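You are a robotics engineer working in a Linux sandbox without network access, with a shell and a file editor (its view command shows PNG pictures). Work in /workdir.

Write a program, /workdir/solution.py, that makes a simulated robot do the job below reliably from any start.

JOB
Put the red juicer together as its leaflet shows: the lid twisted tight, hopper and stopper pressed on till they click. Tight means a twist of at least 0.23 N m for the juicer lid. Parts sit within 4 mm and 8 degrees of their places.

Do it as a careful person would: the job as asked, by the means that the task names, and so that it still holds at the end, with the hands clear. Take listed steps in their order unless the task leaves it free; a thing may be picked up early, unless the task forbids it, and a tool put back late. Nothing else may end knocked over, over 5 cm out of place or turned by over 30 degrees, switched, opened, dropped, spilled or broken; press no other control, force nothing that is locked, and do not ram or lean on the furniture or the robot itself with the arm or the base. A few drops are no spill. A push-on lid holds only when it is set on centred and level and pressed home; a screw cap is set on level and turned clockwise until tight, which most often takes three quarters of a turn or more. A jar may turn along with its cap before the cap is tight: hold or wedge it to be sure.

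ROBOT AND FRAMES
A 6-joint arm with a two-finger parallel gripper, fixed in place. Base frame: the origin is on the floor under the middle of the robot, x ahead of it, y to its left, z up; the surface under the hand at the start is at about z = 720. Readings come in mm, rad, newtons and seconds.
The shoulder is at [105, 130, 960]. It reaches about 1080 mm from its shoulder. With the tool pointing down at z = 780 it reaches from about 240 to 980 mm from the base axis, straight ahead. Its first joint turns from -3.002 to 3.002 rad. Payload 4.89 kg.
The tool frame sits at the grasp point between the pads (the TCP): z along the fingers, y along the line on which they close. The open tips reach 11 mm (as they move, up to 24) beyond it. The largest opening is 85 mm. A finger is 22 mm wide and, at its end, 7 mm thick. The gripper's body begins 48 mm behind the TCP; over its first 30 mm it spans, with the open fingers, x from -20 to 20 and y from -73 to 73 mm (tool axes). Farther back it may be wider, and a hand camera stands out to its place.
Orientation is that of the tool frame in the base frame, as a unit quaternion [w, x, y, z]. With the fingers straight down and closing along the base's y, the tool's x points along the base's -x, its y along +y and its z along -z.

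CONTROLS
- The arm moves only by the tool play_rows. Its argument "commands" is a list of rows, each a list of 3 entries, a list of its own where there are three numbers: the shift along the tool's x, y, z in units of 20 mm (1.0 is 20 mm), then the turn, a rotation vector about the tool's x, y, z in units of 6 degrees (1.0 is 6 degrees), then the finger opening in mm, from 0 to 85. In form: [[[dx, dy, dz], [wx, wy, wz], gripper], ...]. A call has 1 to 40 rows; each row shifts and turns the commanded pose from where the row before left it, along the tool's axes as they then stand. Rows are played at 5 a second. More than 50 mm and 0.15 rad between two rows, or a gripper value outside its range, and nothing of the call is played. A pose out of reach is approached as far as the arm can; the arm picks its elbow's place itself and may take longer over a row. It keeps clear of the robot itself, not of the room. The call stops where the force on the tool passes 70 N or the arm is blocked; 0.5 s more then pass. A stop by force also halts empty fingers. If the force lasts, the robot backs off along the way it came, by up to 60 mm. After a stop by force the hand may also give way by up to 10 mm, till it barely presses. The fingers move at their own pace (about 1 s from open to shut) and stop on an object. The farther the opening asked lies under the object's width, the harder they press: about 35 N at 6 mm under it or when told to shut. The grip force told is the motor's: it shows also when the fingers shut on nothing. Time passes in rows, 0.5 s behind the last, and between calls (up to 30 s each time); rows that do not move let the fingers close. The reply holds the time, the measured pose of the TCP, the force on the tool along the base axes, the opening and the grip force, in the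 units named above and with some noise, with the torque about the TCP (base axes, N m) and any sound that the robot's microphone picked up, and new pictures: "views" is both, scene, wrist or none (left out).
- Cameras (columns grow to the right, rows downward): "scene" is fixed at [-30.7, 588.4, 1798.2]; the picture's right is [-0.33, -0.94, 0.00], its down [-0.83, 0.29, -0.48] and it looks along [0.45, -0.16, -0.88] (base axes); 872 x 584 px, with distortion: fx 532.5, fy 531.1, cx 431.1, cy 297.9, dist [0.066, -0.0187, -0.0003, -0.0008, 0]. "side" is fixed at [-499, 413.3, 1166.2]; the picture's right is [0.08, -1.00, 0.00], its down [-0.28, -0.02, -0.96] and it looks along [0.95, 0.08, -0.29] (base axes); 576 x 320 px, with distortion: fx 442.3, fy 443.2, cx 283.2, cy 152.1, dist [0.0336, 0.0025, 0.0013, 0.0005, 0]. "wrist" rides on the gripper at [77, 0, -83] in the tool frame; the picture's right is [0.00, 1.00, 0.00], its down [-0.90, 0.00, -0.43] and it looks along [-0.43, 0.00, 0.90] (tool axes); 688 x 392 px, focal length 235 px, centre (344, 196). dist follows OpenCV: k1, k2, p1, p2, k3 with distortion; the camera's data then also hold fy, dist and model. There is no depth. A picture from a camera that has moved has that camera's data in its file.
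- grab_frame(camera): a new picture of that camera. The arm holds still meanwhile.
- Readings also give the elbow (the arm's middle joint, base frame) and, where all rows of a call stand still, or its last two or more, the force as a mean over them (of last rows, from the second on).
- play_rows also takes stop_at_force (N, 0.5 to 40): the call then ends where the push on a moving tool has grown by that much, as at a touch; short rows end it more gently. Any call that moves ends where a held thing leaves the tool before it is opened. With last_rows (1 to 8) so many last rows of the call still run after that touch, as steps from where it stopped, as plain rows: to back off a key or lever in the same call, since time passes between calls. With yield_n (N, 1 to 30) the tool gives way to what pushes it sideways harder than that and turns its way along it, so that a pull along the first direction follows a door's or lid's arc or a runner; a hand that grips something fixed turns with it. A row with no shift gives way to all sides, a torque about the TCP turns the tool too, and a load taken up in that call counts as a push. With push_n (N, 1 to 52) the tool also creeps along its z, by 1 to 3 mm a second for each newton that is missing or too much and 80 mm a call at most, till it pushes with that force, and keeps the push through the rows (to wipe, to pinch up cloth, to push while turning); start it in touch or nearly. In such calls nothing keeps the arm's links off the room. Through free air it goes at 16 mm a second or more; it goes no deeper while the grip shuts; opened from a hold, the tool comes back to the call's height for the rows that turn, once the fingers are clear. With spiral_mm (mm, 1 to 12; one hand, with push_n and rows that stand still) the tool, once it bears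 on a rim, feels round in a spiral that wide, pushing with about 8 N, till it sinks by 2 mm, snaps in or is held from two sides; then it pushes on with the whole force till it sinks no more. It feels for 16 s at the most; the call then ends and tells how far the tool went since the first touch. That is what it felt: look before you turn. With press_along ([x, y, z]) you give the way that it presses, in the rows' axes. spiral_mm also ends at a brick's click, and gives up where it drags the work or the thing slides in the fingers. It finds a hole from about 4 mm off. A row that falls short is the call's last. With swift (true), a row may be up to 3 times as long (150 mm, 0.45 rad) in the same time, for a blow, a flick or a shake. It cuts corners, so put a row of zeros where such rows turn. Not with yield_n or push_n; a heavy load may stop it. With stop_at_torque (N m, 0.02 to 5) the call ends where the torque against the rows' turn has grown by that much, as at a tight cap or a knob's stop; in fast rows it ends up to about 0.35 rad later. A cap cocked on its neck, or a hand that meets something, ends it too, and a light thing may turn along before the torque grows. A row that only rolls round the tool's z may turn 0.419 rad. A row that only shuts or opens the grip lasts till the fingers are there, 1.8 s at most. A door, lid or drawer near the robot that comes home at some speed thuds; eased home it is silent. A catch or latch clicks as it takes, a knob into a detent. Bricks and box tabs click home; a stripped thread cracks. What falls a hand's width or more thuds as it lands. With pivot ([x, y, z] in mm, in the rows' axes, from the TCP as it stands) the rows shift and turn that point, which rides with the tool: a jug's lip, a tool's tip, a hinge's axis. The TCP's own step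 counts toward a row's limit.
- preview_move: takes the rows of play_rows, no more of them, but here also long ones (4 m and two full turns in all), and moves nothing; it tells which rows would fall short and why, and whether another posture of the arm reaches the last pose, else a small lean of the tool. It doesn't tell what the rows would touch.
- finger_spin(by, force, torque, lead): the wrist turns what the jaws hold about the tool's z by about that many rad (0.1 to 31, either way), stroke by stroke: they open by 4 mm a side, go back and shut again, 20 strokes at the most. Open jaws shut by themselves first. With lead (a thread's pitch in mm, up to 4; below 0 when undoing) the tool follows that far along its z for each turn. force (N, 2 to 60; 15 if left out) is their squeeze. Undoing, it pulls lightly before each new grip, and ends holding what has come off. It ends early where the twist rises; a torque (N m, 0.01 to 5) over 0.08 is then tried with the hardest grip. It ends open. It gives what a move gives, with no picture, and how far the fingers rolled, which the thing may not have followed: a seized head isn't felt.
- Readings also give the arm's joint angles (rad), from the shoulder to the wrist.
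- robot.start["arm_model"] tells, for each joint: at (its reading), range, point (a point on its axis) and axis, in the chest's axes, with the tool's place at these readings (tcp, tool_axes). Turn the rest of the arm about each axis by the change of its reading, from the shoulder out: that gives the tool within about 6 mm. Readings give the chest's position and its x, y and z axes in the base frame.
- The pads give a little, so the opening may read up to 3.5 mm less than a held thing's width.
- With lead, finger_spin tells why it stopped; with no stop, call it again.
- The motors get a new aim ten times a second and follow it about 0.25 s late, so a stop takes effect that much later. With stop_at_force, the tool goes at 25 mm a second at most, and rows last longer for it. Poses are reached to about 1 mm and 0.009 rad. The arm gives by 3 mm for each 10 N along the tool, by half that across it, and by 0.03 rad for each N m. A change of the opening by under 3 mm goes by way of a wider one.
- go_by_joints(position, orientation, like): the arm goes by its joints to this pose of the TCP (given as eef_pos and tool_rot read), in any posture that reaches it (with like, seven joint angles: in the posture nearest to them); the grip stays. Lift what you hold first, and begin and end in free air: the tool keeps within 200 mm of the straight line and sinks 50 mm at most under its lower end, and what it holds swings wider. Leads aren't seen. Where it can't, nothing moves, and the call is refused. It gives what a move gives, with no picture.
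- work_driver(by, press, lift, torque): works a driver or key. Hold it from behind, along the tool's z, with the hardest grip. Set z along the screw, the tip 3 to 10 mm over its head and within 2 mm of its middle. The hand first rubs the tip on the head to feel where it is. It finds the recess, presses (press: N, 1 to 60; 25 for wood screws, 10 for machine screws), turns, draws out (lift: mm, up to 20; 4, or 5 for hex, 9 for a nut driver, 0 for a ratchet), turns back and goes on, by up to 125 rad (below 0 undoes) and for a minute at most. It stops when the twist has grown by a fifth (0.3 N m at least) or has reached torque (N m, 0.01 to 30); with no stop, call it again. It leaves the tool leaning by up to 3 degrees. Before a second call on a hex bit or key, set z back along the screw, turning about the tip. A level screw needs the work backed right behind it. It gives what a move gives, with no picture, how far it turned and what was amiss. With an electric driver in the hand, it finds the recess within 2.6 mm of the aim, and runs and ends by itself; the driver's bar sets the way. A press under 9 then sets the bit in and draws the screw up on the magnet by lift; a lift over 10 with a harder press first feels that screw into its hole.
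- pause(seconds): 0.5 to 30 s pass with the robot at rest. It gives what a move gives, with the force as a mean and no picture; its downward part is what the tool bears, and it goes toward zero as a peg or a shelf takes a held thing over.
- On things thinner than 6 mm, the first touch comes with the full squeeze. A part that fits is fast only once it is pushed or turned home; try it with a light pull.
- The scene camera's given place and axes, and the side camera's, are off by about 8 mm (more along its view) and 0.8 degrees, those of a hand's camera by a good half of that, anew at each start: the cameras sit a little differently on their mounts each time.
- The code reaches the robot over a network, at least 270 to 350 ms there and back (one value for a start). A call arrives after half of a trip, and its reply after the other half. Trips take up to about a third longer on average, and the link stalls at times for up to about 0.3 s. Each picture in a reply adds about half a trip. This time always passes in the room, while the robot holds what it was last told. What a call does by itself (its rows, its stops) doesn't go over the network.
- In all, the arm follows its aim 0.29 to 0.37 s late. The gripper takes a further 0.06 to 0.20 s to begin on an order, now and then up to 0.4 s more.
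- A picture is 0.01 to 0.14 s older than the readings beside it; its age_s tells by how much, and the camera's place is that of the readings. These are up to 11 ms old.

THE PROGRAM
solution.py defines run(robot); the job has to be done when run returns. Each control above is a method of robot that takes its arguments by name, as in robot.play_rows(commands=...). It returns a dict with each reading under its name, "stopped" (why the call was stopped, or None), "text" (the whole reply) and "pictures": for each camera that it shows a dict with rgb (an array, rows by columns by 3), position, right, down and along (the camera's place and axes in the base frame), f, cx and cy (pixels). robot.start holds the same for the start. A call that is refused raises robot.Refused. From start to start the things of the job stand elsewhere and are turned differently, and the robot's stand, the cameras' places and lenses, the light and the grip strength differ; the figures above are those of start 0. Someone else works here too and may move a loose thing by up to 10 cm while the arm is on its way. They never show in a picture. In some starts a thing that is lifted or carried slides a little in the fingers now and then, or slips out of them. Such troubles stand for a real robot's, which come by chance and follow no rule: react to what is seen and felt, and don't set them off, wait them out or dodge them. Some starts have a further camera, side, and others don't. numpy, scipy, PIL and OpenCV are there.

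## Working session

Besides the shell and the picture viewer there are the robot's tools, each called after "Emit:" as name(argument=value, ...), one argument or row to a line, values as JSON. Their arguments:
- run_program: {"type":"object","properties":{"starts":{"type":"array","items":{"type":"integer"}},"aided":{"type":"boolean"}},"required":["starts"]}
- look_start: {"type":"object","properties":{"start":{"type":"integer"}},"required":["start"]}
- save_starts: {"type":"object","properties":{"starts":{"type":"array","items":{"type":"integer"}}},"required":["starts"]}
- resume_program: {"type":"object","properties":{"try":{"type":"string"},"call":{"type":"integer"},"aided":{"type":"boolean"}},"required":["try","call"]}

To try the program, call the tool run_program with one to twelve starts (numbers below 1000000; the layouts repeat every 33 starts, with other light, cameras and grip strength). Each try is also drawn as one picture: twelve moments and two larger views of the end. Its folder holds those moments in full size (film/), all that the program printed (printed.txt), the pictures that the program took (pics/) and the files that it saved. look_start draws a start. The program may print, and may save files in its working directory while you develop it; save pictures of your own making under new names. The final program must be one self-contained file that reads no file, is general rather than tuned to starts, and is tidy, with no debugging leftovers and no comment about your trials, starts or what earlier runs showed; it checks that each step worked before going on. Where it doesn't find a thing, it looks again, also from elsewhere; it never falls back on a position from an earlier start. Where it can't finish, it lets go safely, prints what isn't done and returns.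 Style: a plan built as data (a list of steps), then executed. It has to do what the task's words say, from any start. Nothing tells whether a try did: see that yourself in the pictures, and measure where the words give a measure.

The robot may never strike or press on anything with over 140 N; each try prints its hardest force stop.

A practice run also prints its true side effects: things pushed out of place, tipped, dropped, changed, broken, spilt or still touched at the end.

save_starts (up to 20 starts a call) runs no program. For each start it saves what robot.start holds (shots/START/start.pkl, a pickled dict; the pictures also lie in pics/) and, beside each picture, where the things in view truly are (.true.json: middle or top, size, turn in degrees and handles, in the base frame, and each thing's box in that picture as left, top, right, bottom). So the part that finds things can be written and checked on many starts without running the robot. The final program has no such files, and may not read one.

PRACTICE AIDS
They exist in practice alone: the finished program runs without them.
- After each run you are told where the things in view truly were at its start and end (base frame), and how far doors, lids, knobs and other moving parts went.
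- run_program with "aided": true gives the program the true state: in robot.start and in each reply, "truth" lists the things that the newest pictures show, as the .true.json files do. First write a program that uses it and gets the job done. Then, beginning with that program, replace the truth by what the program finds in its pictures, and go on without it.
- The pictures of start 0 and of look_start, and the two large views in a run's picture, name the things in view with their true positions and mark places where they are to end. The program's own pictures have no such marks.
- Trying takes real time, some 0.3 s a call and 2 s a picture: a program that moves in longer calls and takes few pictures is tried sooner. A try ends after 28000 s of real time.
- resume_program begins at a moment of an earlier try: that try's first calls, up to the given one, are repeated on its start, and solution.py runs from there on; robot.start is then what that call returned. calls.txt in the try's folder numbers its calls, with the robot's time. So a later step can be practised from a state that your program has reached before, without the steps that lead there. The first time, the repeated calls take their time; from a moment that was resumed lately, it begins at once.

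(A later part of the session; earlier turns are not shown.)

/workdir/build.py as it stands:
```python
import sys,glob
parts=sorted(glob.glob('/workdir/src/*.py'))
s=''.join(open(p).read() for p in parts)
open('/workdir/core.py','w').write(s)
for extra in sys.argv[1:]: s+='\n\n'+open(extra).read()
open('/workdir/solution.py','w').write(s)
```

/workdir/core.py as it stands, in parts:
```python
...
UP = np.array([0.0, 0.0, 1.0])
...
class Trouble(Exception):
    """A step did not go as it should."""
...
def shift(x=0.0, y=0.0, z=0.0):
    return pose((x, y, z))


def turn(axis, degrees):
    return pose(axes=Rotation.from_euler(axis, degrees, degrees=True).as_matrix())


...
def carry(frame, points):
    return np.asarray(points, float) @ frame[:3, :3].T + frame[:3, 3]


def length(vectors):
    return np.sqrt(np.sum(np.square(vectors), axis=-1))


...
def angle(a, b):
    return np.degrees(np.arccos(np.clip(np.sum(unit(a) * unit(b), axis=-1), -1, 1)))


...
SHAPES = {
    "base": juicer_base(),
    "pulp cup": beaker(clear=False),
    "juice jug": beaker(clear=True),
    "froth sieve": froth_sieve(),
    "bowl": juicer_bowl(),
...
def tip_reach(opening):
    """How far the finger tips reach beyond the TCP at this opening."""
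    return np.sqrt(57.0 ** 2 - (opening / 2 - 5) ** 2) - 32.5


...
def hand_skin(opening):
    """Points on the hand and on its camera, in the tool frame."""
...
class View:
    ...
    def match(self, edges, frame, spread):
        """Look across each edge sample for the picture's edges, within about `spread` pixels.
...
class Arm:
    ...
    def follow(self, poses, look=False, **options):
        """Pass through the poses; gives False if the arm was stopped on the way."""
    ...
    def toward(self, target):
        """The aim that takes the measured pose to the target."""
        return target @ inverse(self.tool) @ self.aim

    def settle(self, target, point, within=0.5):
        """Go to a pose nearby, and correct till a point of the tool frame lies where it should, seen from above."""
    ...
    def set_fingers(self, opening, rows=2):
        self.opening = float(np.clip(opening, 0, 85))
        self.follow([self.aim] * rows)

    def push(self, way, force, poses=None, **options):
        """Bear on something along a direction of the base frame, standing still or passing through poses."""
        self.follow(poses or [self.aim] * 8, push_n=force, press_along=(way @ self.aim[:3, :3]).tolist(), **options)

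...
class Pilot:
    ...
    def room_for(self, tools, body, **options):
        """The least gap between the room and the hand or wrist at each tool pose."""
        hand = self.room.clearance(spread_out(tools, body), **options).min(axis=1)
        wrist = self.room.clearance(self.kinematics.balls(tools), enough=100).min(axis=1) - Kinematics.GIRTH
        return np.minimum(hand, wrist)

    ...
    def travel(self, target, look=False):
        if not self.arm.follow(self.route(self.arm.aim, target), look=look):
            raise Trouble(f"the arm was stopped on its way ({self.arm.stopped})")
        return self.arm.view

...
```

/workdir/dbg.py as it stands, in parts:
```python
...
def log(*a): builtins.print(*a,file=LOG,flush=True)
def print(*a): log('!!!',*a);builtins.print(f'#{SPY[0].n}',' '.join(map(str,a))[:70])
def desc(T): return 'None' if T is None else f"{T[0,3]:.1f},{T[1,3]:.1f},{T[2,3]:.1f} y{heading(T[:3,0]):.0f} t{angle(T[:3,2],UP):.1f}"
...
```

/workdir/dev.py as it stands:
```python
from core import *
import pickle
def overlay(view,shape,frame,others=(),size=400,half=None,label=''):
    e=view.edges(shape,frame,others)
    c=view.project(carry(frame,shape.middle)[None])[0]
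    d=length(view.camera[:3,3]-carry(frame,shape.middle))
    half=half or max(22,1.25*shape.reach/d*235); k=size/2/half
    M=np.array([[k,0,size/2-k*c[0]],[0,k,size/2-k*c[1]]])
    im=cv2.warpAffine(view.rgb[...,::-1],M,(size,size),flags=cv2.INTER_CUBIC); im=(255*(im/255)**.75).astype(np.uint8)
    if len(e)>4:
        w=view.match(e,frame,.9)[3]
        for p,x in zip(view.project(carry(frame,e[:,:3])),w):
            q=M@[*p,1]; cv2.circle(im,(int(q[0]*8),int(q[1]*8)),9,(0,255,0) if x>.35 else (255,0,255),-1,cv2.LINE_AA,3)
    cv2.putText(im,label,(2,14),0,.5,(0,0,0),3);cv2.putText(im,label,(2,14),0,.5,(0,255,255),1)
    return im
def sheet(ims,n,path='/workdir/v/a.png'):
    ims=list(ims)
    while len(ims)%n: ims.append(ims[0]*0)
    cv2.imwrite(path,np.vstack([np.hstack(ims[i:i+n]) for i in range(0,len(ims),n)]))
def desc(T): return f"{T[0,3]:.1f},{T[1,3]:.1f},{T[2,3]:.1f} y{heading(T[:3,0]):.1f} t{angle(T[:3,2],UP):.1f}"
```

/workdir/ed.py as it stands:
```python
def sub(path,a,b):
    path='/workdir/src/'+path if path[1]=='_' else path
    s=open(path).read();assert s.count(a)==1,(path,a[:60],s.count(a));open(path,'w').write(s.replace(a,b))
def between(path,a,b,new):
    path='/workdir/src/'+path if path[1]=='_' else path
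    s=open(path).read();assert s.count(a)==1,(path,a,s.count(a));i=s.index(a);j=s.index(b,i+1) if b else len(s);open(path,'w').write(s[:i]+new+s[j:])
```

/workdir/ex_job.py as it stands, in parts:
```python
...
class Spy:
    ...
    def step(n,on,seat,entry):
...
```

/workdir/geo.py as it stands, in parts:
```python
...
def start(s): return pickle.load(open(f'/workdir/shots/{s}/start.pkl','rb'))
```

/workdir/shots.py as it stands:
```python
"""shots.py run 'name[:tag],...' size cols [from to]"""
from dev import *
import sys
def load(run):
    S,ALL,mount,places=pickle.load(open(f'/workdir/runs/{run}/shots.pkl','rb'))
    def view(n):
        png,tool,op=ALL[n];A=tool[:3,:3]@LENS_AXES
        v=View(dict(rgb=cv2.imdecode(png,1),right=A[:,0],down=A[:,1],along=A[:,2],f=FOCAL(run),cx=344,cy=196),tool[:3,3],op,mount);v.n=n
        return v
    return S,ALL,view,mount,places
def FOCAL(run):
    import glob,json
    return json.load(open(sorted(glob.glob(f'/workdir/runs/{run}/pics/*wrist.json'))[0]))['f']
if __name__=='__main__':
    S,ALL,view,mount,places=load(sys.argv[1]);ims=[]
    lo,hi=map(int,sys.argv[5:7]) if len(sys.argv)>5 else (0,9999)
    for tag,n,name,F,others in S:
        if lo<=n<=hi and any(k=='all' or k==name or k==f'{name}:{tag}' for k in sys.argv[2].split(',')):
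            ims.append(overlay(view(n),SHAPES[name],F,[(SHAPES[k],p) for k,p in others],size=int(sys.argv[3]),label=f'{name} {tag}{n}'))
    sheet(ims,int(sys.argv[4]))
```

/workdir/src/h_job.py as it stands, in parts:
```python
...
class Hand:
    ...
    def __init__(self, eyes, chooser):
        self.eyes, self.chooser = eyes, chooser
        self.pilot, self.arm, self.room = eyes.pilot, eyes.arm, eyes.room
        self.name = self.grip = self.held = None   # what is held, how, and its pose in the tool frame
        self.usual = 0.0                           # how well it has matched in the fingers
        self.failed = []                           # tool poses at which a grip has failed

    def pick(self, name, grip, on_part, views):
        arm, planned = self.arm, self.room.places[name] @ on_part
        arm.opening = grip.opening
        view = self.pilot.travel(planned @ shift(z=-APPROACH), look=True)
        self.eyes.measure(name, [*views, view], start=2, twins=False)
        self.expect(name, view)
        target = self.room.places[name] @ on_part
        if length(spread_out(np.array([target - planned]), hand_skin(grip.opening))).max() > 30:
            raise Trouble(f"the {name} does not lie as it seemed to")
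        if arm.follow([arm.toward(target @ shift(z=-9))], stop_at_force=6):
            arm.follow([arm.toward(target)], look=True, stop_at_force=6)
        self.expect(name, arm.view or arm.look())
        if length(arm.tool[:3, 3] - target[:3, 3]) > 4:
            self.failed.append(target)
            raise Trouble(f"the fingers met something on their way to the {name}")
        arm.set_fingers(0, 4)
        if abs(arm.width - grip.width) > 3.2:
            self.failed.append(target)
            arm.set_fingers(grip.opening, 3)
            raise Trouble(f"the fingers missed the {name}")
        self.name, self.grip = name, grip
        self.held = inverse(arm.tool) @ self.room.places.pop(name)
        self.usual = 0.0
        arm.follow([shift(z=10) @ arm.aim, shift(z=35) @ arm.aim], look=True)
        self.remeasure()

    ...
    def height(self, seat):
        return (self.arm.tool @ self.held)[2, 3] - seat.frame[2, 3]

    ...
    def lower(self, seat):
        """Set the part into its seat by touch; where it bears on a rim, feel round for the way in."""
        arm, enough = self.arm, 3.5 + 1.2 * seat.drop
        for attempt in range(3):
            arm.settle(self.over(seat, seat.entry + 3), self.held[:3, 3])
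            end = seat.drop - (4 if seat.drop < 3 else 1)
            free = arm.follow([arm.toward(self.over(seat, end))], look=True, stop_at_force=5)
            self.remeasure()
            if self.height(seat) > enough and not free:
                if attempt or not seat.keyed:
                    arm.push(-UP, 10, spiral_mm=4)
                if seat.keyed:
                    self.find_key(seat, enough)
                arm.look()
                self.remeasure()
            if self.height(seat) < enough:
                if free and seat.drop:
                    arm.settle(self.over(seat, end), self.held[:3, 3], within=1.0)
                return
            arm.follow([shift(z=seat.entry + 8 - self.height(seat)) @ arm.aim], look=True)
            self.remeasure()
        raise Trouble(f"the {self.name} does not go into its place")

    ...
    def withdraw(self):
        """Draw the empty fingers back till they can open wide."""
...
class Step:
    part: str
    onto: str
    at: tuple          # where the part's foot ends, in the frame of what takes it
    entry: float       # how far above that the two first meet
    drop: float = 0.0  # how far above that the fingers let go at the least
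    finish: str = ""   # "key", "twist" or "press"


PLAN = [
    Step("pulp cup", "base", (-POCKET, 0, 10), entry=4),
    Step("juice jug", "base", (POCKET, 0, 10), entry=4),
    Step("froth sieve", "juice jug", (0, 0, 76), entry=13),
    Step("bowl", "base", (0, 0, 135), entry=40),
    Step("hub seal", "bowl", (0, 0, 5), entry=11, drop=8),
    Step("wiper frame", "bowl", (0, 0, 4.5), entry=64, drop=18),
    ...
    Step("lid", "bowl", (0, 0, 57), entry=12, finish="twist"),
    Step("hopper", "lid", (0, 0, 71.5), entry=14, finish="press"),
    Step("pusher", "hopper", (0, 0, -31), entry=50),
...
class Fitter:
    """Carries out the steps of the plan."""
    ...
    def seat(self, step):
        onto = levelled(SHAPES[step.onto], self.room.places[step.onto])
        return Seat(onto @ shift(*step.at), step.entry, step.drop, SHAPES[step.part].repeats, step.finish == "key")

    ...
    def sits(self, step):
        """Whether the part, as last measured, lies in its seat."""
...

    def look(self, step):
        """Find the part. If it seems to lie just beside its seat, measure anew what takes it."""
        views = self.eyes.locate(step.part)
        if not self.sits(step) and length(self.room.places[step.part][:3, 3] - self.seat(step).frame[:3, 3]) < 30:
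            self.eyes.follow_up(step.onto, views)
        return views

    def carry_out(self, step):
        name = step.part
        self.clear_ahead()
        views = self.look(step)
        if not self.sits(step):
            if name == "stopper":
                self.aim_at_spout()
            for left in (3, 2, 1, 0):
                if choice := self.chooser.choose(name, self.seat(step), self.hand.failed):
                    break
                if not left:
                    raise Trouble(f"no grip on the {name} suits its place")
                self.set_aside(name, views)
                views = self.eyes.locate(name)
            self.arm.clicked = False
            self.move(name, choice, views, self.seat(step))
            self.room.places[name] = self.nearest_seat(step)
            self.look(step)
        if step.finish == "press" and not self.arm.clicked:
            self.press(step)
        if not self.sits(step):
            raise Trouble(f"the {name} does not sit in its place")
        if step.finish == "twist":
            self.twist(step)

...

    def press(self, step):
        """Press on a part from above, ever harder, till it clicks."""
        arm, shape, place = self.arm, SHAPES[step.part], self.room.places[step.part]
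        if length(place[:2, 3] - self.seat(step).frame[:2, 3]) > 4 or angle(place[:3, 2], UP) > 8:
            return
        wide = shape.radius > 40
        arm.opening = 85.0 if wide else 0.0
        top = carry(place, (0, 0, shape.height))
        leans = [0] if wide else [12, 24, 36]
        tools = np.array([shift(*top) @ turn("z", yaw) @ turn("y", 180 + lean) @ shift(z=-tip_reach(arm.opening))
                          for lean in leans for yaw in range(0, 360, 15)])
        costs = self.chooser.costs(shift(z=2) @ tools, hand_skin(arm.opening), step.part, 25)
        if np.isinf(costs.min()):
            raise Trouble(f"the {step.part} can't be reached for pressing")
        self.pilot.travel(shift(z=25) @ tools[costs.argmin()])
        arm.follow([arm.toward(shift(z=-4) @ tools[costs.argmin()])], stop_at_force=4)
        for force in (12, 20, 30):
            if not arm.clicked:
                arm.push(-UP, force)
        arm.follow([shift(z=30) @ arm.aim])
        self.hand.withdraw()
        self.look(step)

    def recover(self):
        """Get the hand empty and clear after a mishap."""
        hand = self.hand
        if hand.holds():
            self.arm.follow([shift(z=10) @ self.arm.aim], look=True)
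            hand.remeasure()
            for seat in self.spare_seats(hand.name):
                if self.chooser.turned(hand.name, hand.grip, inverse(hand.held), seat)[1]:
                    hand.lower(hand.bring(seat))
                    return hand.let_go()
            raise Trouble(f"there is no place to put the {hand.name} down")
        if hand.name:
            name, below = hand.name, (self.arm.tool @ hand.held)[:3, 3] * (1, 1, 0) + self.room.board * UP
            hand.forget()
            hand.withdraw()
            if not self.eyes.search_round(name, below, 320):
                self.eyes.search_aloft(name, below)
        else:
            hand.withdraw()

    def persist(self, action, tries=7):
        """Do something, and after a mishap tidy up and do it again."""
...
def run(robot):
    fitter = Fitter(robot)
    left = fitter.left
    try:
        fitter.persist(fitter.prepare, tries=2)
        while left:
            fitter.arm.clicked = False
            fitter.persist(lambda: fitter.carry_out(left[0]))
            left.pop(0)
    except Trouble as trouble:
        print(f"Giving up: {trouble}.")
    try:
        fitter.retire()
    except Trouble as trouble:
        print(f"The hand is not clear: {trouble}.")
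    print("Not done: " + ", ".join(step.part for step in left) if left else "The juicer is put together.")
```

```bash
cd /workdir; cat > /tmp/e4.py <<'EOF'
from ed import *
sub('h_job.py','''        arm.set_fingers(0, 4)
''','''        arm.set_fingers(grip.width - 8, 4)
''')
sub('h_job.py','''        self.usual = 0.0
        arm.follow([shift(z=10)''','''        self.usual = arm.opening = 0.0
        arm.follow([shift(z=10)''')
sub('h_job.py','''            if self.height(seat) < enough:
                if free and seat.drop:''','''            beside = length((arm.tool @ self.held - seat.frame)[:2, 3])
            if self.height(seat) < enough and (free or not seat.drop or beside < 1 + 0.5 * attempt ** 3):
                if free and seat.drop:''')
sub('h_job.py','''    finish: str = ""   # "key", "twist" or "press"
''','''    finish: str = ""   # "key", "twist", "press", or "tap" should it hang askew
    spread: int = 0    # the opening of the fingers that press or tap
''')
sub('h_job.py','entry=11, drop=8),','entry=11, drop=8, finish="tap", spread=26),')
sub('h_job.py','entry=14, finish="press"),','entry=14, finish="press", spread=85),')
sub('h_job.py','''    def look(self, step):''','''    def near(self, step, beside, lean):
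        """Whether the part is on or over its seat, to within so many mm and degrees."""
        place = self.room.places[step.part]
        return length((place - self.seat(step).frame)[:2, 3]) < beside and angle(place[:3, 2], UP) < lean

    def look(self, step):''')
sub('h_job.py','''        if not self.sits(step) and length(self.room.places[step.part][:3, 3] - self.seat(step).frame[:3, 3]) < 30:
''','''        if self.near(step, 12, 12) and not self.sits(step):
''')
sub('h_job.py','''        views = self.look(step)
        if not self.sits(step):
''','''        views = self.look(step)
        if step.finish == "tap" and self.near(step, 5, 35) and not self.sits(step):
            views = self.press(step, (8,))
        if not self.sits(step):
''')
sub('h_job.py','''        if step.finish == "press" and not self.arm.clicked:
            self.press(step)
''','''        if step.finish == "press" and not self.arm.clicked and self.near(step, 4, 8):
            self.press(step, (12, 20, 30))
''')
between('h_job.py','    def press(self, step):','    def recover','''    def press(self, step, forces):
        """Press on a part from above, on its higher side and ever harder, till it clicks; gives new views of it."""
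        arm, place = self.arm, self.room.places[step.part]
        arm.opening = step.spread
        top = carry(place, (0, 0, SHAPES[step.part].height))
        tools = np.array([shift(*top) @ turn("z", yaw) @ turn("y", 180 + lean) @ shift(z=-tip_reach(step.spread))
                          for lean in ([0] if step.spread else [12, 24, 36]) for yaw in range(0, 360, 15)])
        costs = self.chooser.costs(shift(z=2) @ tools, hand_skin(step.spread), step.part, 25)
        costs += 60 * np.abs(tools[:, :2, 0] @ place[:2, 2])
        if np.isinf(costs.min()):
            raise Trouble(f"the {step.part} can't be reached for pressing")
        self.pilot.travel(shift(z=25) @ tools[costs.argmin()])
        arm.follow([arm.toward(shift(z=-4) @ tools[costs.argmin()])], stop_at_force=4)
        for force in forces:
            if not arm.clicked:
                arm.push(-UP, force)
        arm.follow([shift(z=30) @ arm.aim])
        self.hand.withdraw()
        return self.look(step)

''')
EOF
PYTHONPATH=. python3 /tmp/e4.py; python3 build.py dbg.py
python3 - <<'EOF'
import glob,re,numpy as np
for p in sorted(glob.glob('/workdir/runs/01[2-9]_*/log.txt')):
    part=None;L=open(p).read().split('\n');out=[];pos=None
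    for i,l in enumerate(L):
        if l.startswith('pick'): part=l[5:].split(' w')[0];k=0;start=None
        m=re.match(r'  #\d+ (\w+).*?\[([-\d.,]+)\]F',l)
        if m and part:
            k+=1;pos=np.array(m[2].split(','),float)
            if k==4: start=pos
        if l.startswith('!!!') and ('slipped' in l or 'held thing' in l) and start is not None:
            out.append(f'{part}:c{k} d{np.hypot(*(pos-start)[:2]):.0f} h{pos[2]-start[2]:.0f}')
    if out: print(p.split('/')[3],' | '.join(out))
EOF
```

```text
012_start10 juice jug:c6 d270 h50
012_start2 pusher:c5 d1 h36
014_start23 hub seal:c6 d267 h226 | pusher:c5 d1 h35
014_start9 juice jug:c5 d0 h35 | bowl:c6 d99 h132 | auger:c6 d48 h225
015_start49 lid:c6 d187 h166
015_start50 pulp cup:c6 d479 h210 | pulp cup:c5 d1 h35 | hopper:c6 d257 h91 | pusher:c6 d2 h230
015_start51 lid:c5 d1 h33
015_start52 strainer:c6 d156 h44 | auger:c5 d0 h36 | lid:c5 d0 h35 | lid:c6 d105 h193
015_start59 pulp cup:c6 d433 h192 | stopper:c6 d168 h125
015_start60 auger:c23 d167 h233 | auger:c6 d5 h79
016_start71 hopper:c6 d150 h44 | pusher:c6 d84 h164
017_start77 strainer:c5 d1 h36
017_start79 froth sieve:c6 d146 h46 | auger:c5 d2 h36
017_start80 froth sieve:c6 d256 h131 | hopper:c6 d211 h88 | pusher:c6 d140 h186
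017_start83 juice jug:c6 d114 h48
017_start84 pulp cup:c5 d1 h35
```

```bash
cd /workdir; cat > /tmp/e5.py <<'EOF'
from ed import *
sub('h_job.py','''        self.usual = arm.opening = 0.0
''','''        self.usual, arm.opening = 0.0, 0.0
''')
sub('h_job.py','''        for attempt in range(3):
            arm.settle(self.over''','''        for attempt, allowed in enumerate((1.0, 1.4, 5.0)):
            arm.settle(self.over''')
sub('h_job.py','''            beside = length((arm.tool @ self.held - seat.frame)[:2, 3])
            if self.height(seat) < enough and (free or not seat.drop or beside < 1 + 0.5 * attempt ** 3):
''','''            caught = seat.drop and not free and length((arm.tool @ self.held - seat.frame)[:2, 3]) > allowed
            if self.height(seat) < enough and not caught:
''')
sub('h_job.py','''finish="press"),
]
''','''finish="press"),
]
LAST_LOOK = [step for step in PLAN if step.part in ("pulp cup", "froth sieve")]  # they lie loose under the work
''')
sub('h_job.py','''        while left:
            fitter.arm.clicked = False
            fitter.persist(lambda: fitter.carry_out(left[0]))
            left.pop(0)
''','''        for steps in (PLAN, LAST_LOOK):
            left[:] = steps
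            while left:
                fitter.arm.clicked = False
                fitter.persist(lambda: fitter.carry_out(left[0]))
                left.pop(0)
''')
EOF
PYTHONPATH=. python3 /tmp/e5.py; python3 build.py dbg.py
cat > t26.py <<'EOF'
import shots
from dev import *
S,ALL,view,mount,places=shots.load('017_start67')
class R: start=pickle.load(open(f'shots/1/start.pkl','rb'))
f=Fitter(R);f.room.places=dict(places);f.room.bench=places['base'];f.arm.aim=f.arm.tool=ALL[109][1]
st=PLAN[4];print(f.near(st,5,35),f.sits(st))
def follow(poses,look=False,**o):
    body=hand_skin(f.arm.opening);print(len(poses),desc(poses[-1]),o,np.round(f.pilot.room_for(np.array(poses),body),0)[-6:],poses[-1][:2,1],places['hub seal'][:2,2]);f.arm.aim=f.arm.tool=poses[-1];return True
f.arm.follow=follow;f.look=lambda s:None
f.press(st,(8,))
EOF
python3 t26.py
```

```text
True False
3 535.7,575.1,931.3 y165.0 t180.0 {} [29. 19.  7.] [0.25881904 0.96592583] [-0.08661826 -0.25618753]
1 535.7,575.1,902.3 y165.0 t180.0 {'stop_at_force': 4} [-3.] [0.25881905 0.96592583] [-0.08661826 -0.25618753]
8 535.7,575.1,902.3 y165.0 t180.0 {'push_n': 8, 'press_along': [1.2246467973281907e-16, 5.576240879160325e-26, 1.0000000000000004]} [-3. -3. -3. -3. -3. -3.] [0.25881905 0.96592583] [-0.08661826 -0.25618753]
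1 535.7,575.1,932.3 y165.0 t180.0 {} [7.] [0.25881905 0.96592583] [-0.08661826 -0.25618753]
1 535.7,575.1,977.3 y165.0 t180.0 {'stop_at_force': 12} [40.] [0.25881905 0.96592583] [-0.08661826 -0.25618753]
```

Emit:
run_program(
  starts=[67,83,85,87,88,89,90,91,92,94,95,96],
)

```text
start 67: the program ran to its end; ended at 790 s after 232 calls; force stops 0; side effects: none; picture: runs/018_start67/film.png
truly, at the start (base frame, mm): juice jug middle [610.0, 198.0, 770.0], turned -168.0 degrees; pulp cup middle [800.0, 293.0, 772.0], turned -137.0 degrees; froth sieve middle [384.0, 419.0, 736.0], turned -129.0 degrees; juicer bowl middle [344.0, 841.0, 762.0], turned 140.0 degrees; hub seal middle [700.0, 591.0, 733.0], turned -9.0 degrees; wiper frame middle [92.0, 803.0, 754.0], turned -23.0 degrees; strainer cone middle [721.0, 390.0, 765.0], turned 161.0 degrees; juicer auger middle [275.0, 532.0, 759.0], turned -91.0 degrees; food pusher middle [437.0, 283.0, 764.0], turned -8.0 degrees; juicer lid middle [243.0, 691.0, 770.0], turned 140.0 degrees; feed hopper middle [948.0, 371.0, 747.0], turned -115.0 degrees; drip stopper middle [525.0, 733.0, 739.0], turned 32.0 degrees
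truly, at the end (base frame, mm): juice jug middle [617.0, 495.0, 782.0], turned 135.0 degrees; pulp cup middle [455.0, 661.0, 782.0], turned 134.0 degrees; froth sieve middle [617.0, 496.0, 825.0], turned 135.0 degrees; juicer bowl middle [538.0, 577.0, 897.0], turned -46.0 degrees; hub seal middle [536.0, 577.0, 873.0], turned -11.0 degrees; wiper frame middle [536.0, 577.0, 894.0], turned -21.0 degrees; strainer cone middle [536.0, 578.0, 905.0], turned 163.0 degrees; juicer auger middle [536.0, 578.0, 912.0], turned -94.0 degrees; food pusher middle [535.0, 578.0, 1003.0], turned -9.0 degrees; juicer lid middle [536.0, 578.0, 962.0], turned 51.0 degrees; feed hopper middle [536.0, 578.0, 1012.0], turned -117.0 degrees; drip stopper middle [603.0, 509.0, 886.0], turned 168.0 degrees
#17 aside stopper
#232 The juicer is put together.

start 83: the program ran to its end; ended at 916 s after 279 calls; force stops 0; side effects: none; picture: runs/018_start83/film.png
truly, at the start (base frame, mm): juice jug middle [723.0, 328.0, 772.0], turned 73.0 degrees; pulp cup middle [802.0, 119.0, 772.0], turned -172.0 degrees; froth sieve middle [553.0, 211.0, 739.0], turned -44.0 degrees; juicer bowl middle [364.0, 771.0, 762.0], turned -45.0 degrees; hub seal middle [307.0, 428.0, 729.0], turned -80.0 degrees; wiper frame middle [82.0, 773.0, 753.0], turned -170.0 degrees; strainer cone middle [737.0, 548.0, 761.0], turned 99.0 degrees; juicer auger middle [199.0, 469.0, 754.0], turned 87.0 degrees; food pusher middle [462.0, 378.0, 772.0], turned 58.0 degrees; juicer lid middle [274.0, 635.0, 770.0], turned -45.0 degrees; feed hopper middle [967.0, 292.0, 747.0], turned -91.0 degrees; drip stopper middle [829.0, 433.0, 731.0], turned 163.0 degrees
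truly, at the end (base frame, mm): juice jug middle [617.0, 425.0, 782.0], turned -45.0 degrees; pulp cup middle [455.0, 591.0, 782.0], turned 135.0 degrees; froth sieve middle [617.0, 425.0, 825.0], turned -45.0 degrees; juicer bowl middle [537.0, 506.0, 897.0], turned -45.0 degrees; hub seal middle [536.0, 506.0, 873.0], turned -81.0 degrees; wiper frame middle [537.0, 507.0, 894.0], turned -165.0 degrees; strainer cone middle [535.0, 507.0, 905.0], turned 98.0 degrees; juicer auger middle [536.0, 508.0, 912.0], turned 86.0 degrees; food pusher middle [535.0, 507.0, 1003.0], turned 52.0 degrees; juicer lid middle [536.0, 507.0, 962.0], turned -180.0 degrees; feed hopper middle [536.0, 507.0, 1012.0], turned -141.0 degrees; drip stopper middle [604.0, 440.0, 886.0], turned -107.0 degrees
#40 the arm was stopped on its way (stopped in row 13: the held thing left
#51 the arm was stopped on its way (stopped in row 1: the held thing left 
#62 the arm was stopped on its way (stopped in row 1: the held thing left 
#187 the arm was stopped on its way (stopped in row 9: the held thing left 
#223 the arm was stopped on its way (stopped in row 9: the held thing left 
#279 The juicer is put together.

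start 85: the program ran to its end; ended at 863 s after 235 calls; force stops 0; side effects: none; picture: runs/018_start85/film.png
truly, at the start (base frame, mm): juice jug middle [649.0, 342.0, 772.0], turned -24.0 degrees; pulp cup middle [725.0, 263.0, 772.0], turned 53.0 degrees; froth sieve middle [532.0, 292.0, 739.0], turned -45.0 degrees; juicer bowl middle [306.0, 788.0, 762.0], turned 148.0 degrees; hub seal middle [694.0, 419.0, 733.0], turned -76.0 degrees; wiper frame middle [42.0, 780.0, 754.0], turned -162.0 degrees; strainer cone middle [598.0, 168.0, 765.0], turned 137.0 degrees; juicer auger middle [370.0, 364.0, 759.0], turned -59.0 degrees; food pusher middle [629.0, 651.0, 764.0], turned 89.0 degrees; juicer lid middle [254.0, 479.0, 769.0], turned -4.0 degrees; feed hopper middle [892.0, 264.0, 750.0], turned -74.0 degrees; drip stopper middle [416.0, 445.0, 739.0], turned 40.0 degrees; juicer base middle [501.0, 543.0, 815.0], turned -45.0 degrees; packing ring middle [476.0, 377.0, 733.0], turned 135.0 degrees; oak board middle [469.0, 525.0, 724.0], turned -45.0 degrees
truly, at the end (base frame, mm): juice jug middle [582.0, 461.0, 782.0], turned -45.0 degrees; pulp cup middle [421.0, 625.0, 782.0], turned -45.0 degrees; froth sieve middle [582.0, 462.0, 825.0], turned -45.0 degrees; juicer bowl middle [502.0, 541.0, 897.0], turned -44.0 degrees; hub seal middle [501.0, 542.0, 873.0], turned -75.0 degrees; wiper frame middle [500.0, 542.0, 894.0], turned 147.0 degrees; strainer cone middle [501.0, 542.0, 905.0], turned 138.0 degrees; juicer auger middle [501.0, 543.0, 912.0], turned -55.0 degrees; food pusher middle [501.0, 542.0, 1003.0], turned 104.0 degrees; juicer lid middle [501.0, 543.0, 962.0], turned -92.0 degrees; feed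 hopper middle [501.0, 543.0, 1012.0], turned -58.0 degrees; drip stopper middle [570.0, 476.0, 886.0], turned 100.0 degrees
#23 the arm was stopped on its way (stopped in row 28: the held thing left
#108 the wiper frame has slipped out
#235 The juicer is put together.

start 87: the program ran to its end; ended at 779 s after 215 calls; force stops 0; side effects: none; picture: runs/018_start87/film.png
truly, at the start (base frame, mm): juice jug middle [498.0, 108.0, 764.0], turned 164.0 degrees; pulp cup middle [691.0, 74.0, 772.0], turned 73.0 degrees; froth sieve middle [391.0, 217.0, 731.0], turned -49.0 degrees; juicer bowl middle [329.0, 736.0, 762.0], turned -45.0 degrees; hub seal middle [622.0, 520.0, 733.0], turned 26.0 degrees; wiper frame middle [81.0, 787.0, 752.0], turned -174.0 degrees; strainer cone middle [722.0, 464.0, 763.0], turned 129.0 degrees; juicer auger middle [270.0, 400.0, 760.0], turned -121.0 degrees; food pusher middle [578.0, 217.0, 772.0], turned -134.0 degrees; juicer lid middle [212.0, 530.0, 770.0], turned 144.0 degrees; feed hopper middle [873.0, 184.0, 750.0], turned 80.0 degrees; drip stopper middle [324.0, 615.0, 739.0], turned -137.0 degrees; packing ring middle [476.0, 306.0, 733.0], turned 135.0 degrees
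truly, at the end (base frame, mm): juice jug middle [582.0, 390.0, 782.0], turned 135.0 degrees; pulp cup middle [419.0, 553.0, 782.0], turned -45.0 degrees; froth sieve middle [583.0, 391.0, 825.0], turned -45.0 degrees; juicer bowl middle [502.0, 471.0, 897.0], turned -46.0 degrees; hub seal middle [500.0, 472.0, 873.0], turned 26.0 degrees; wiper frame middle [501.0, 472.0, 894.0], turned -175.0 degrees; strainer cone middle [501.0, 473.0, 905.0], turned 127.0 degrees; juicer auger middle [500.0, 472.0, 912.0], turned -158.0 degrees; food pusher middle [500.0, 472.0, 1003.0], turned -118.0 degrees; juicer lid middle [500.0, 472.0, 961.0], turned 53.0 degrees; feed hopper middle [500.0, 472.0, 1012.0], turned 96.0 degrees; drip stopper middle [567.0, 404.0, 886.0], turned -62.0 degrees
#215 The juicer is put together.

start 88: the program ran to its end; ended at 847 s after 222 calls; force stops 0; side effects: none; picture: runs/018_start88/film.png
truly, at the start (base frame, mm): juice jug middle [569.0, 173.0, 772.0], turned 154.0 degrees; pulp cup middle [759.0, 445.0, 769.0], turned 31.0 degrees; froth sieve middle [376.0, 236.0, 731.0], turned 179.0 degrees; juicer bowl middle [258.0, 807.0, 762.0], turned -45.0 degrees; hub seal middle [556.0, 656.0, 725.0], turned 52.0 degrees; wiper frame middle [20.0, 759.0, 754.0], turned 86.0 degrees; strainer cone middle [643.0, 545.0, 763.0], turned -32.0 degrees; juicer auger middle [163.0, 549.0, 762.0], turned 134.0 degrees; food pusher middle [94.0, 623.0, 772.0], turned -155.0 degrees; juicer lid middle [175.0, 694.0, 770.0], turned 134.0 degrees; feed hopper middle [835.0, 253.0, 748.0], turned 11.0 degrees; drip stopper middle [334.0, 373.0, 739.0], turned 56.0 degrees; juicer base middle [430.0, 543.0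, 815.0], turned -45.0 degrees; oak board middle [398.0, 525.0, 724.0], turned -45.0 degrees; packing ring middle [405.0, 377.0, 733.0], turned 135.0 degrees
truly, at the end (base frame, mm): juice jug middle [513.0, 461.0, 782.0], turned 135.0 degrees; pulp cup middle [347.0, 624.0, 782.0], turned -46.0 degrees; froth sieve middle [513.0, 461.0, 825.0], turned 135.0 degrees; juicer bowl middle [431.0, 541.0, 897.0], turned -44.0 degrees; hub seal middle [430.0, 543.0, 873.0], turned 51.0 degrees; wiper frame middle [432.0, 542.0, 894.0], turned 89.0 degrees; strainer cone middle [431.0, 543.0, 905.0], turned -32.0 degrees; juicer auger middle [430.0, 543.0, 912.0], turned 80.0 degrees; food pusher middle [429.0, 543.0, 1003.0], turned -141.0 degrees; juicer lid middle [430.0, 543.0, 961.0], turned 45.0 degrees; feed hopper middle [430.0, 543.0, 1012.0], turned 25.0 degrees; drip stopper middle [499.0, 476.0, 886.0], turned 116.0 degrees
#132 the auger is no longer where it was
#222 The juicer is put together.

start 89: the program ran to its end; ended at 798 s after 232 calls; force stops 0; side effects: none; picture: runs/018_start89/film.png
truly, at the start (base frame, mm): juice jug middle [411.0, 387.0, 770.0], turned -180.0 degrees; pulp cup middle [660.0, 211.0, 772.0], turned -119.0 degrees; froth sieve middle [733.0, 313.0, 739.0], turned 171.0 degrees; juicer bowl middle [364.0, 842.0, 762.0], turned -45.0 degrees; hub seal middle [268.0, 499.0, 725.0], turned 117.0 degrees; wiper frame middle [104.0, 779.0, 754.0], turned 73.0 degrees; strainer cone middle [781.0, 457.0, 765.0], turned -53.0 degrees; juicer auger middle [335.0, 454.0, 758.0], turned 161.0 degrees; food pusher middle [722.0, 671.0, 741.0], turned 138.0 degrees; juicer lid middle [202.0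, 628.0, 770.0], turned -114.0 degrees; feed hopper middle [890.0, 233.0, 747.0], turned 25.0 degrees; drip stopper middle [653.0, 338.0, 739.0], turned 135.0 degrees
truly, at the end (base frame, mm): juice jug middle [617.0, 496.0, 782.0], turned 135.0 degrees; pulp cup middle [456.0, 660.0, 782.0], turned 136.0 degrees; froth sieve middle [619.0, 496.0, 825.0], turned 135.0 degrees; juicer bowl middle [538.0, 577.0, 897.0], turned -45.0 degrees; hub seal middle [537.0, 579.0, 873.0], turned 115.0 degrees; wiper frame middle [537.0, 578.0, 894.0], turned 74.0 degrees; strainer cone middle [536.0, 579.0, 905.0], turned -55.0 degrees; juicer auger middle [536.0, 578.0, 912.0], turned 143.0 degrees; food pusher middle [537.0, 579.0, 1003.0], turned 119.0 degrees; juicer lid middle [537.0, 578.0, 961.0], turned 156.0 degrees; feed hopper middle [537.0, 578.0, 1012.0], turned 40.0 degrees; drip stopper middle [604.0, 510.0, 886.0], turned -134.0 degrees
#19 aside pusher
#232 The juicer is put together.

start 90: the program ran to its end; ended at 773 s after 223 calls; force stops 0; side effects: none; picture: runs/018_start90/film.png
truly, at the start (base frame, mm): juice jug middle [710.0, 255.0, 772.0], turned -46.0 degrees; pulp cup middle [635.0, 136.0, 772.0], turned 59.0 degrees; froth sieve middle [600.0, 221.0, 739.0], turned -141.0 degrees; juicer bowl middle [364.0, 771.0, 762.0], turned -45.0 degrees; hub seal middle [665.0, 527.0, 733.0], turned -161.0 degrees; wiper frame middle [92.0, 797.0, 752.0], turned -120.0 degrees; strainer cone middle [870.0, 311.0, 765.0], turned -23.0 degrees; juicer auger middle [352.0, 318.0, 754.0], turned -31.0 degrees; food pusher middle [492.0, 195.0, 764.0], turned -126.0 degrees; juicer lid middle [223.0, 580.0,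 770.0], turned -52.0 degrees; feed hopper middle [831.0, 127.0, 750.0], turned 116.0 degrees; drip stopper middle [292.0, 480.0, 739.0], turned 100.0 degrees; juicer base middle [536.0, 508.0, 815.0], turned -45.0 degrees; oak board middle [504.0, 490.0, 724.0], turned -45.0 degrees; packing ring middle [511.0, 342.0, 733.0], turned 135.0 degrees
truly, at the end (base frame, mm): juice jug middle [616.0, 426.0, 782.0], turned 135.0 degrees; pulp cup middle [456.0, 588.0, 782.0], turned -44.0 degrees; froth sieve middle [617.0, 427.0, 825.0], turned 135.0 degrees; juicer bowl middle [537.0, 506.0, 897.0], turned -44.0 degrees; hub seal middle [536.0, 507.0, 873.0], turned -159.0 degrees; wiper frame middle [537.0, 508.0, 894.0], turned -117.0 degrees; strainer cone middle [537.0, 507.0, 905.0], turned -23.0 degrees; juicer auger middle [536.0, 508.0, 912.0], turned -37.0 degrees; food pusher middle [535.0, 507.0, 1003.0], turned -96.0 degrees; juicer lid middle [536.0, 508.0, 961.0], turned -141.0 degrees; feed hopper middle [536.0, 508.0, 1012.0], turned 145.0 degrees; drip stopper middle [605.0, 440.0, 886.0], turned 161.0 degrees
#36 the juice jug is no longer where it was
#223 The juicer is put together.

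start 91: the program ran to its end; ended at 850 s after 242 calls; force stops 0; side effects: none; picture: runs/018_start91/film.png
truly, at the start (base frame, mm): juice jug middle [598.0, 656.0, 770.0], turned 54.0 degrees; pulp cup middle [634.0, 241.0, 772.0], turned -77.0 degrees; froth sieve middle [468.0, 330.0, 739.0], turned -62.0 degrees; juicer bowl middle [293.0, 842.0, 762.0], turned -45.0 degrees; hub seal middle [398.0, 491.0, 733.0], turned 52.0 degrees; wiper frame middle [9.0, 845.0, 753.0], turned -166.0 degrees; strainer cone middle [764.0, 458.0, 765.0], turned 96.0 degrees; juicer auger middle [288.0, 511.0, 762.0], turned -7.0 degrees; food pusher middle [220.0, 473.0, 742.0], turned -77.0 degrees; juicer lid middle [136.0, 601.0, 769.0], turned -77.0 degrees; feed hopper middle [856.0, 262.0, 747.0], turned 8.0 degrees; drip stopper middle [388.0, 378.0, 739.0], turned -176.0 degrees
truly, at the end (base frame, mm): juice jug middle [547.0, 498.0, 782.0], turned 135.0 degrees; pulp cup middle [384.0, 661.0, 782.0], turned 134.0 degrees; froth sieve middle [547.0, 498.0, 825.0], turned -44.0 degrees; juicer bowl middle [467.0, 577.0, 897.0], turned -44.0 degrees; hub seal middle [465.0, 578.0, 873.0], turned 42.0 degrees; wiper frame middle [466.0, 578.0, 894.0], turned -167.0 degrees; strainer cone middle [465.0, 579.0, 905.0], turned 96.0 degrees; juicer auger middle [465.0, 578.0, 912.0], turned -36.0 degrees; food pusher middle [465.0, 579.0, 1003.0], turned 15.0 degrees; juicer lid middle [465.0, 578.0, 962.0], turned -164.0 degrees; feed hopper middle [465.0, 578.0, 1012.0], turned 25.0 degrees; drip stopper middle [534.0, 511.0, 886.0], turned -100.0 degrees
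#37 the juice jug is no longer where it was
#85 aside hub seal
#242 The juicer is put together.

start 92: the program ran to its end; ended at 760 s after 222 calls; force stops 0; side effects: none; picture: runs/018_start92/film.png
truly, at the start (base frame, mm): juice jug middle [664.0, 132.0, 772.0], turned 36.0 degrees; pulp cup middle [755.0, 71.0, 772.0], turned 90.0 degrees; froth sieve middle [391.0, 270.0, 736.0], turned 179.0 degrees; juicer bowl middle [329.0, 736.0, 762.0], turned -45.0 degrees; hub seal middle [444.0, 166.0, 725.0], turned -106.0 degrees; wiper frame middle [101.0, 804.0, 753.0], turned 57.0 degrees; strainer cone middle [798.0, 337.0, 765.0], turned -177.0 degrees; juicer auger middle [246.0, 361.0, 754.0], turned -150.0 degrees; food pusher middle [312.0, 469.0, 772.0], turned 138.0 degrees; juicer lid middle [192.0, 550.0, 770.0], turned -20.0 degrees; feed hopper middle [905.0, 169.0, 747.0], turned -165.0 degrees; drip stopper middle [588.0, 144.0, 739.0], turned 100.0 degrees; juicer base middle [501.0, 472.0, 815.0], turned -45.0 degrees; packing ring middle [476.0, 306.0, 733.0], turned 135.0 degrees; oak board middle [469.0, 455.0, 724.0], turned -45.0 degrees
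truly, at the end (base frame, mm): juice jug middle [581.0, 390.0, 782.0], turned -45.0 degrees; pulp cup middle [419.0, 555.0, 782.0], turned -45.0 degrees; froth sieve middle [580.0, 391.0, 825.0], turned 136.0 degrees; juicer bowl middle [502.0, 471.0, 897.0], turned -45.0 degrees; hub seal middle [501.0, 472.0, 873.0], turned -108.0 degrees; wiper frame middle [502.0, 473.0, 894.0], turned 52.0 degrees; strainer cone middle [501.0, 471.0, 905.0], turned -178.0 degrees; juicer auger middle [500.0, 472.0, 912.0], turned -158.0 degrees; food pusher middle [500.0, 471.0, 1003.0], turned 139.0 degrees; juicer lid middle [501.0, 472.0, 961.0], turned -111.0 degrees; feed hopper middle [501.0, 472.0, 1012.0], turned -164.0 degrees; drip stopper middle [568.0, 404.0, 886.0], turned -155.0 degrees
#54 the arm was stopped on its way (stopped in row 13: the held thing left
#222 The juicer is put together.

start 94: the program ran to its end; ended at 998 s after 278 calls; force stops 0; side effects: none; picture: runs/018_start94/film.png
truly, at the start (base frame, mm): juice jug middle [763.0, 265.0, 772.0], turned 23.0 degrees; pulp cup middle [980.0, 232.0, 772.0], turned -36.0 degrees; froth sieve middle [639.0, 257.0, 739.0], turned -45.0 degrees; juicer bowl middle [435.0, 771.0, 762.0], turned -45.0 degrees; hub seal middle [307.0, 510.0, 730.0], turned 44.0 degrees; wiper frame middle [204.0, 740.0, 754.0], turned -165.0 degrees; strainer cone middle [898.0, 434.0, 763.0], turned 109.0 degrees; juicer auger middle [454.0, 299.0, 754.0], turned -3.0 degrees; food pusher middle [514.0, 387.0, 772.0], turned -137.0 degrees; juicer lid middle [345.0, 635.0, 770.0], turned -45.0 degrees; feed hopper middle [723.0, 129.0, 750.0], turned -141.0 degrees; drip stopper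 middle [561.0, 195.0, 731.0], turned 64.0 degrees
truly, at the end (base frame, mm): juice jug middle [687.0, 426.0, 782.0], turned -46.0 degrees; pulp cup middle [525.0, 589.0, 782.0], turned -45.0 degrees; froth sieve middle [687.0, 427.0, 825.0], turned -46.0 degrees; juicer bowl middle [608.0, 506.0, 897.0], turned -46.0 degrees; hub seal middle [606.0, 507.0, 873.0], turned 180.0 degrees; wiper frame middle [607.0, 507.0, 894.0], turned -166.0 degrees; strainer cone middle [607.0, 508.0, 905.0], turned 113.0 degrees; juicer auger middle [607.0, 508.0, 912.0], turned 7.0 degrees; food pusher middle [606.0, 507.0, 1003.0], turned -105.0 degrees; juicer lid middle [607.0, 508.0, 961.0], turned 177.0 degrees; feed hopper middle [607.0, 508.0, 1012.0], turned -111.0 degrees; drip stopper middle [674.0, 439.0, 886.0], turned 168.0 degrees
truly, parts that move: brown box back bottom flap turns from 90 (shut) to 0 (open) degrees: 0 at the start, 0 to 0 on the way, 0 at the end
#93 the hub seal has slipped out
#104 the arm was stopped on its way (stopped in row 19: the held thing left
#111 aside hub seal
#199 the lid has slipped out
#278 The juicer is put together.

start 95: the program ran to its end; ended at 807 s after 246 calls; force stops 0; side effects: none; picture: runs/018_start95/film.png
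truly, at the start (base frame, mm): juice jug middle [718.0, 121.0, 772.0], turned -33.0 degrees; pulp cup middle [942.0, 211.0, 770.0], turned -51.0 degrees; froth sieve middle [499.0, 138.0, 731.0], turned 61.0 degrees; juicer bowl middle [364.0, 771.0, 762.0], turned -45.0 degrees; hub seal middle [416.0, 298.0, 725.0], turned 99.0 degrees; wiper frame middle [146.0, 751.0, 754.0], turned -93.0 degrees; strainer cone middle [716.0, 325.0, 765.0], turned 136.0 degrees; juicer auger middle [273.0, 452.0, 758.0], turned -107.0 degrees; food pusher middle [326.0, 304.0, 764.0], turned 134.0 degrees; juicer lid middle [265.0, 623.0, 770.0], turned -54.0 degrees; feed hopper middle [802.0, 483.0, 742.0], turned -118.0 degrees; drip stopper middle [605.0, 269.0, 739.0], turned -172.0 degrees
truly, at the end (base frame, mm): juice jug middle [617.0, 425.0, 782.0], turned -45.0 degrees; pulp cup middle [454.0, 590.0, 782.0], turned -45.0 degrees; froth sieve middle [618.0, 425.0, 825.0], turned 135.0 degrees; juicer bowl middle [537.0, 506.0, 897.0], turned -46.0 degrees; hub seal middle [536.0, 507.0, 873.0], turned 102.0 degrees; wiper frame middle [536.0, 508.0, 894.0], turned -90.0 degrees; strainer cone middle [535.0, 508.0, 905.0], turned 135.0 degrees; juicer auger middle [536.0, 508.0, 912.0], turned -107.0 degrees; food pusher middle [535.0, 508.0, 1003.0], turned 135.0 degrees; juicer lid middle [536.0, 508.0, 961.0], turned -144.0 degrees; feed hopper middle [536.0, 508.0, 1012.0], turned -118.0 degrees; drip stopper middle [603.0, 439.0, 886.0], turned -98.0 degrees
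#38 the arm was stopped on its way (stopped in row 11: the held thing left
#69 the arm was stopped on its way (stopped in row 11: the held thing left
#246 The juicer is put together.

start 96: the program ran to its end; ended at 834 s after 238 calls; force stops 0; side effects: none; picture: runs/018_start96/film.png
truly, at the start (base frame, mm): juice jug middle [788.0, 262.0, 772.0], turned 162.0 degrees; pulp cup middle [718.0, 177.0, 772.0], turned 9.0 degrees; froth sieve middle [845.0, 470.0, 737.0], turned -116.0 degrees; juicer bowl middle [435.0, 771.0, 762.0], turned -45.0 degrees; hub seal middle [425.0, 303.0, 725.0], turned -33.0 degrees; wiper frame middle [175.0, 747.0, 754.0], turned -38.0 degrees; strainer cone middle [945.0, 384.0, 763.0], turned -47.0 degrees; juicer auger middle [537.0, 397.0, 762.0], turned -60.0 degrees; food pusher middle [291.0, 433.0, 764.0], turned -75.0 degrees; juicer lid middle [345.0, 635.0, 770.0], turned -45.0 degrees; feed hopper middle [962.0, 187.0, 750.0], turned 168.0 degrees; drip stopper middle [658.0, 631.0, 739.0], turned -76.0 degrees; packing ring middle [582.0, 342.0, 733.0], turned 135.0 degrees; juicer base middle [607.0, 508.0, 815.0], turned -45.0 degrees; oak board middle [575.0, 490.0, 724.0], turned -45.0 degrees
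truly, at the end (base frame, mm): juice jug middle [689.0, 425.0, 782.0], turned 135.0 degrees; pulp cup middle [526.0, 589.0, 782.0], turned -44.0 degrees; froth sieve middle [688.0, 425.0, 825.0], turned 136.0 degrees; juicer bowl middle [608.0, 507.0, 897.0], turned -45.0 degrees; hub seal middle [607.0, 509.0, 873.0], turned -34.0 degrees; wiper frame middle [606.0, 510.0, 894.0], turned -31.0 degrees; strainer cone middle [605.0, 509.0, 905.0], turned -101.0 degrees; juicer auger middle [607.0, 508.0, 912.0], turned -53.0 degrees; food pusher middle [606.0, 509.0, 1003.0], turned -47.0 degrees; juicer lid middle [606.0, 509.0, 961.0], turned -135.0 degrees; feed hopper middle [606.0, 509.0, 1012.0], turned -176.0 degrees; drip stopper middle [676.0, 445.0, 890.0], turned -38.0 degrees
#17 aside stopper
#231 the stopper does not go into its place
#232 there is no place to put the stopper down
#233 there is no place to put the stopper down
#234 there is no place to put the stopper down
#234 Giving up: the stopper does not go into its place.
#238 Not done: stopper
```

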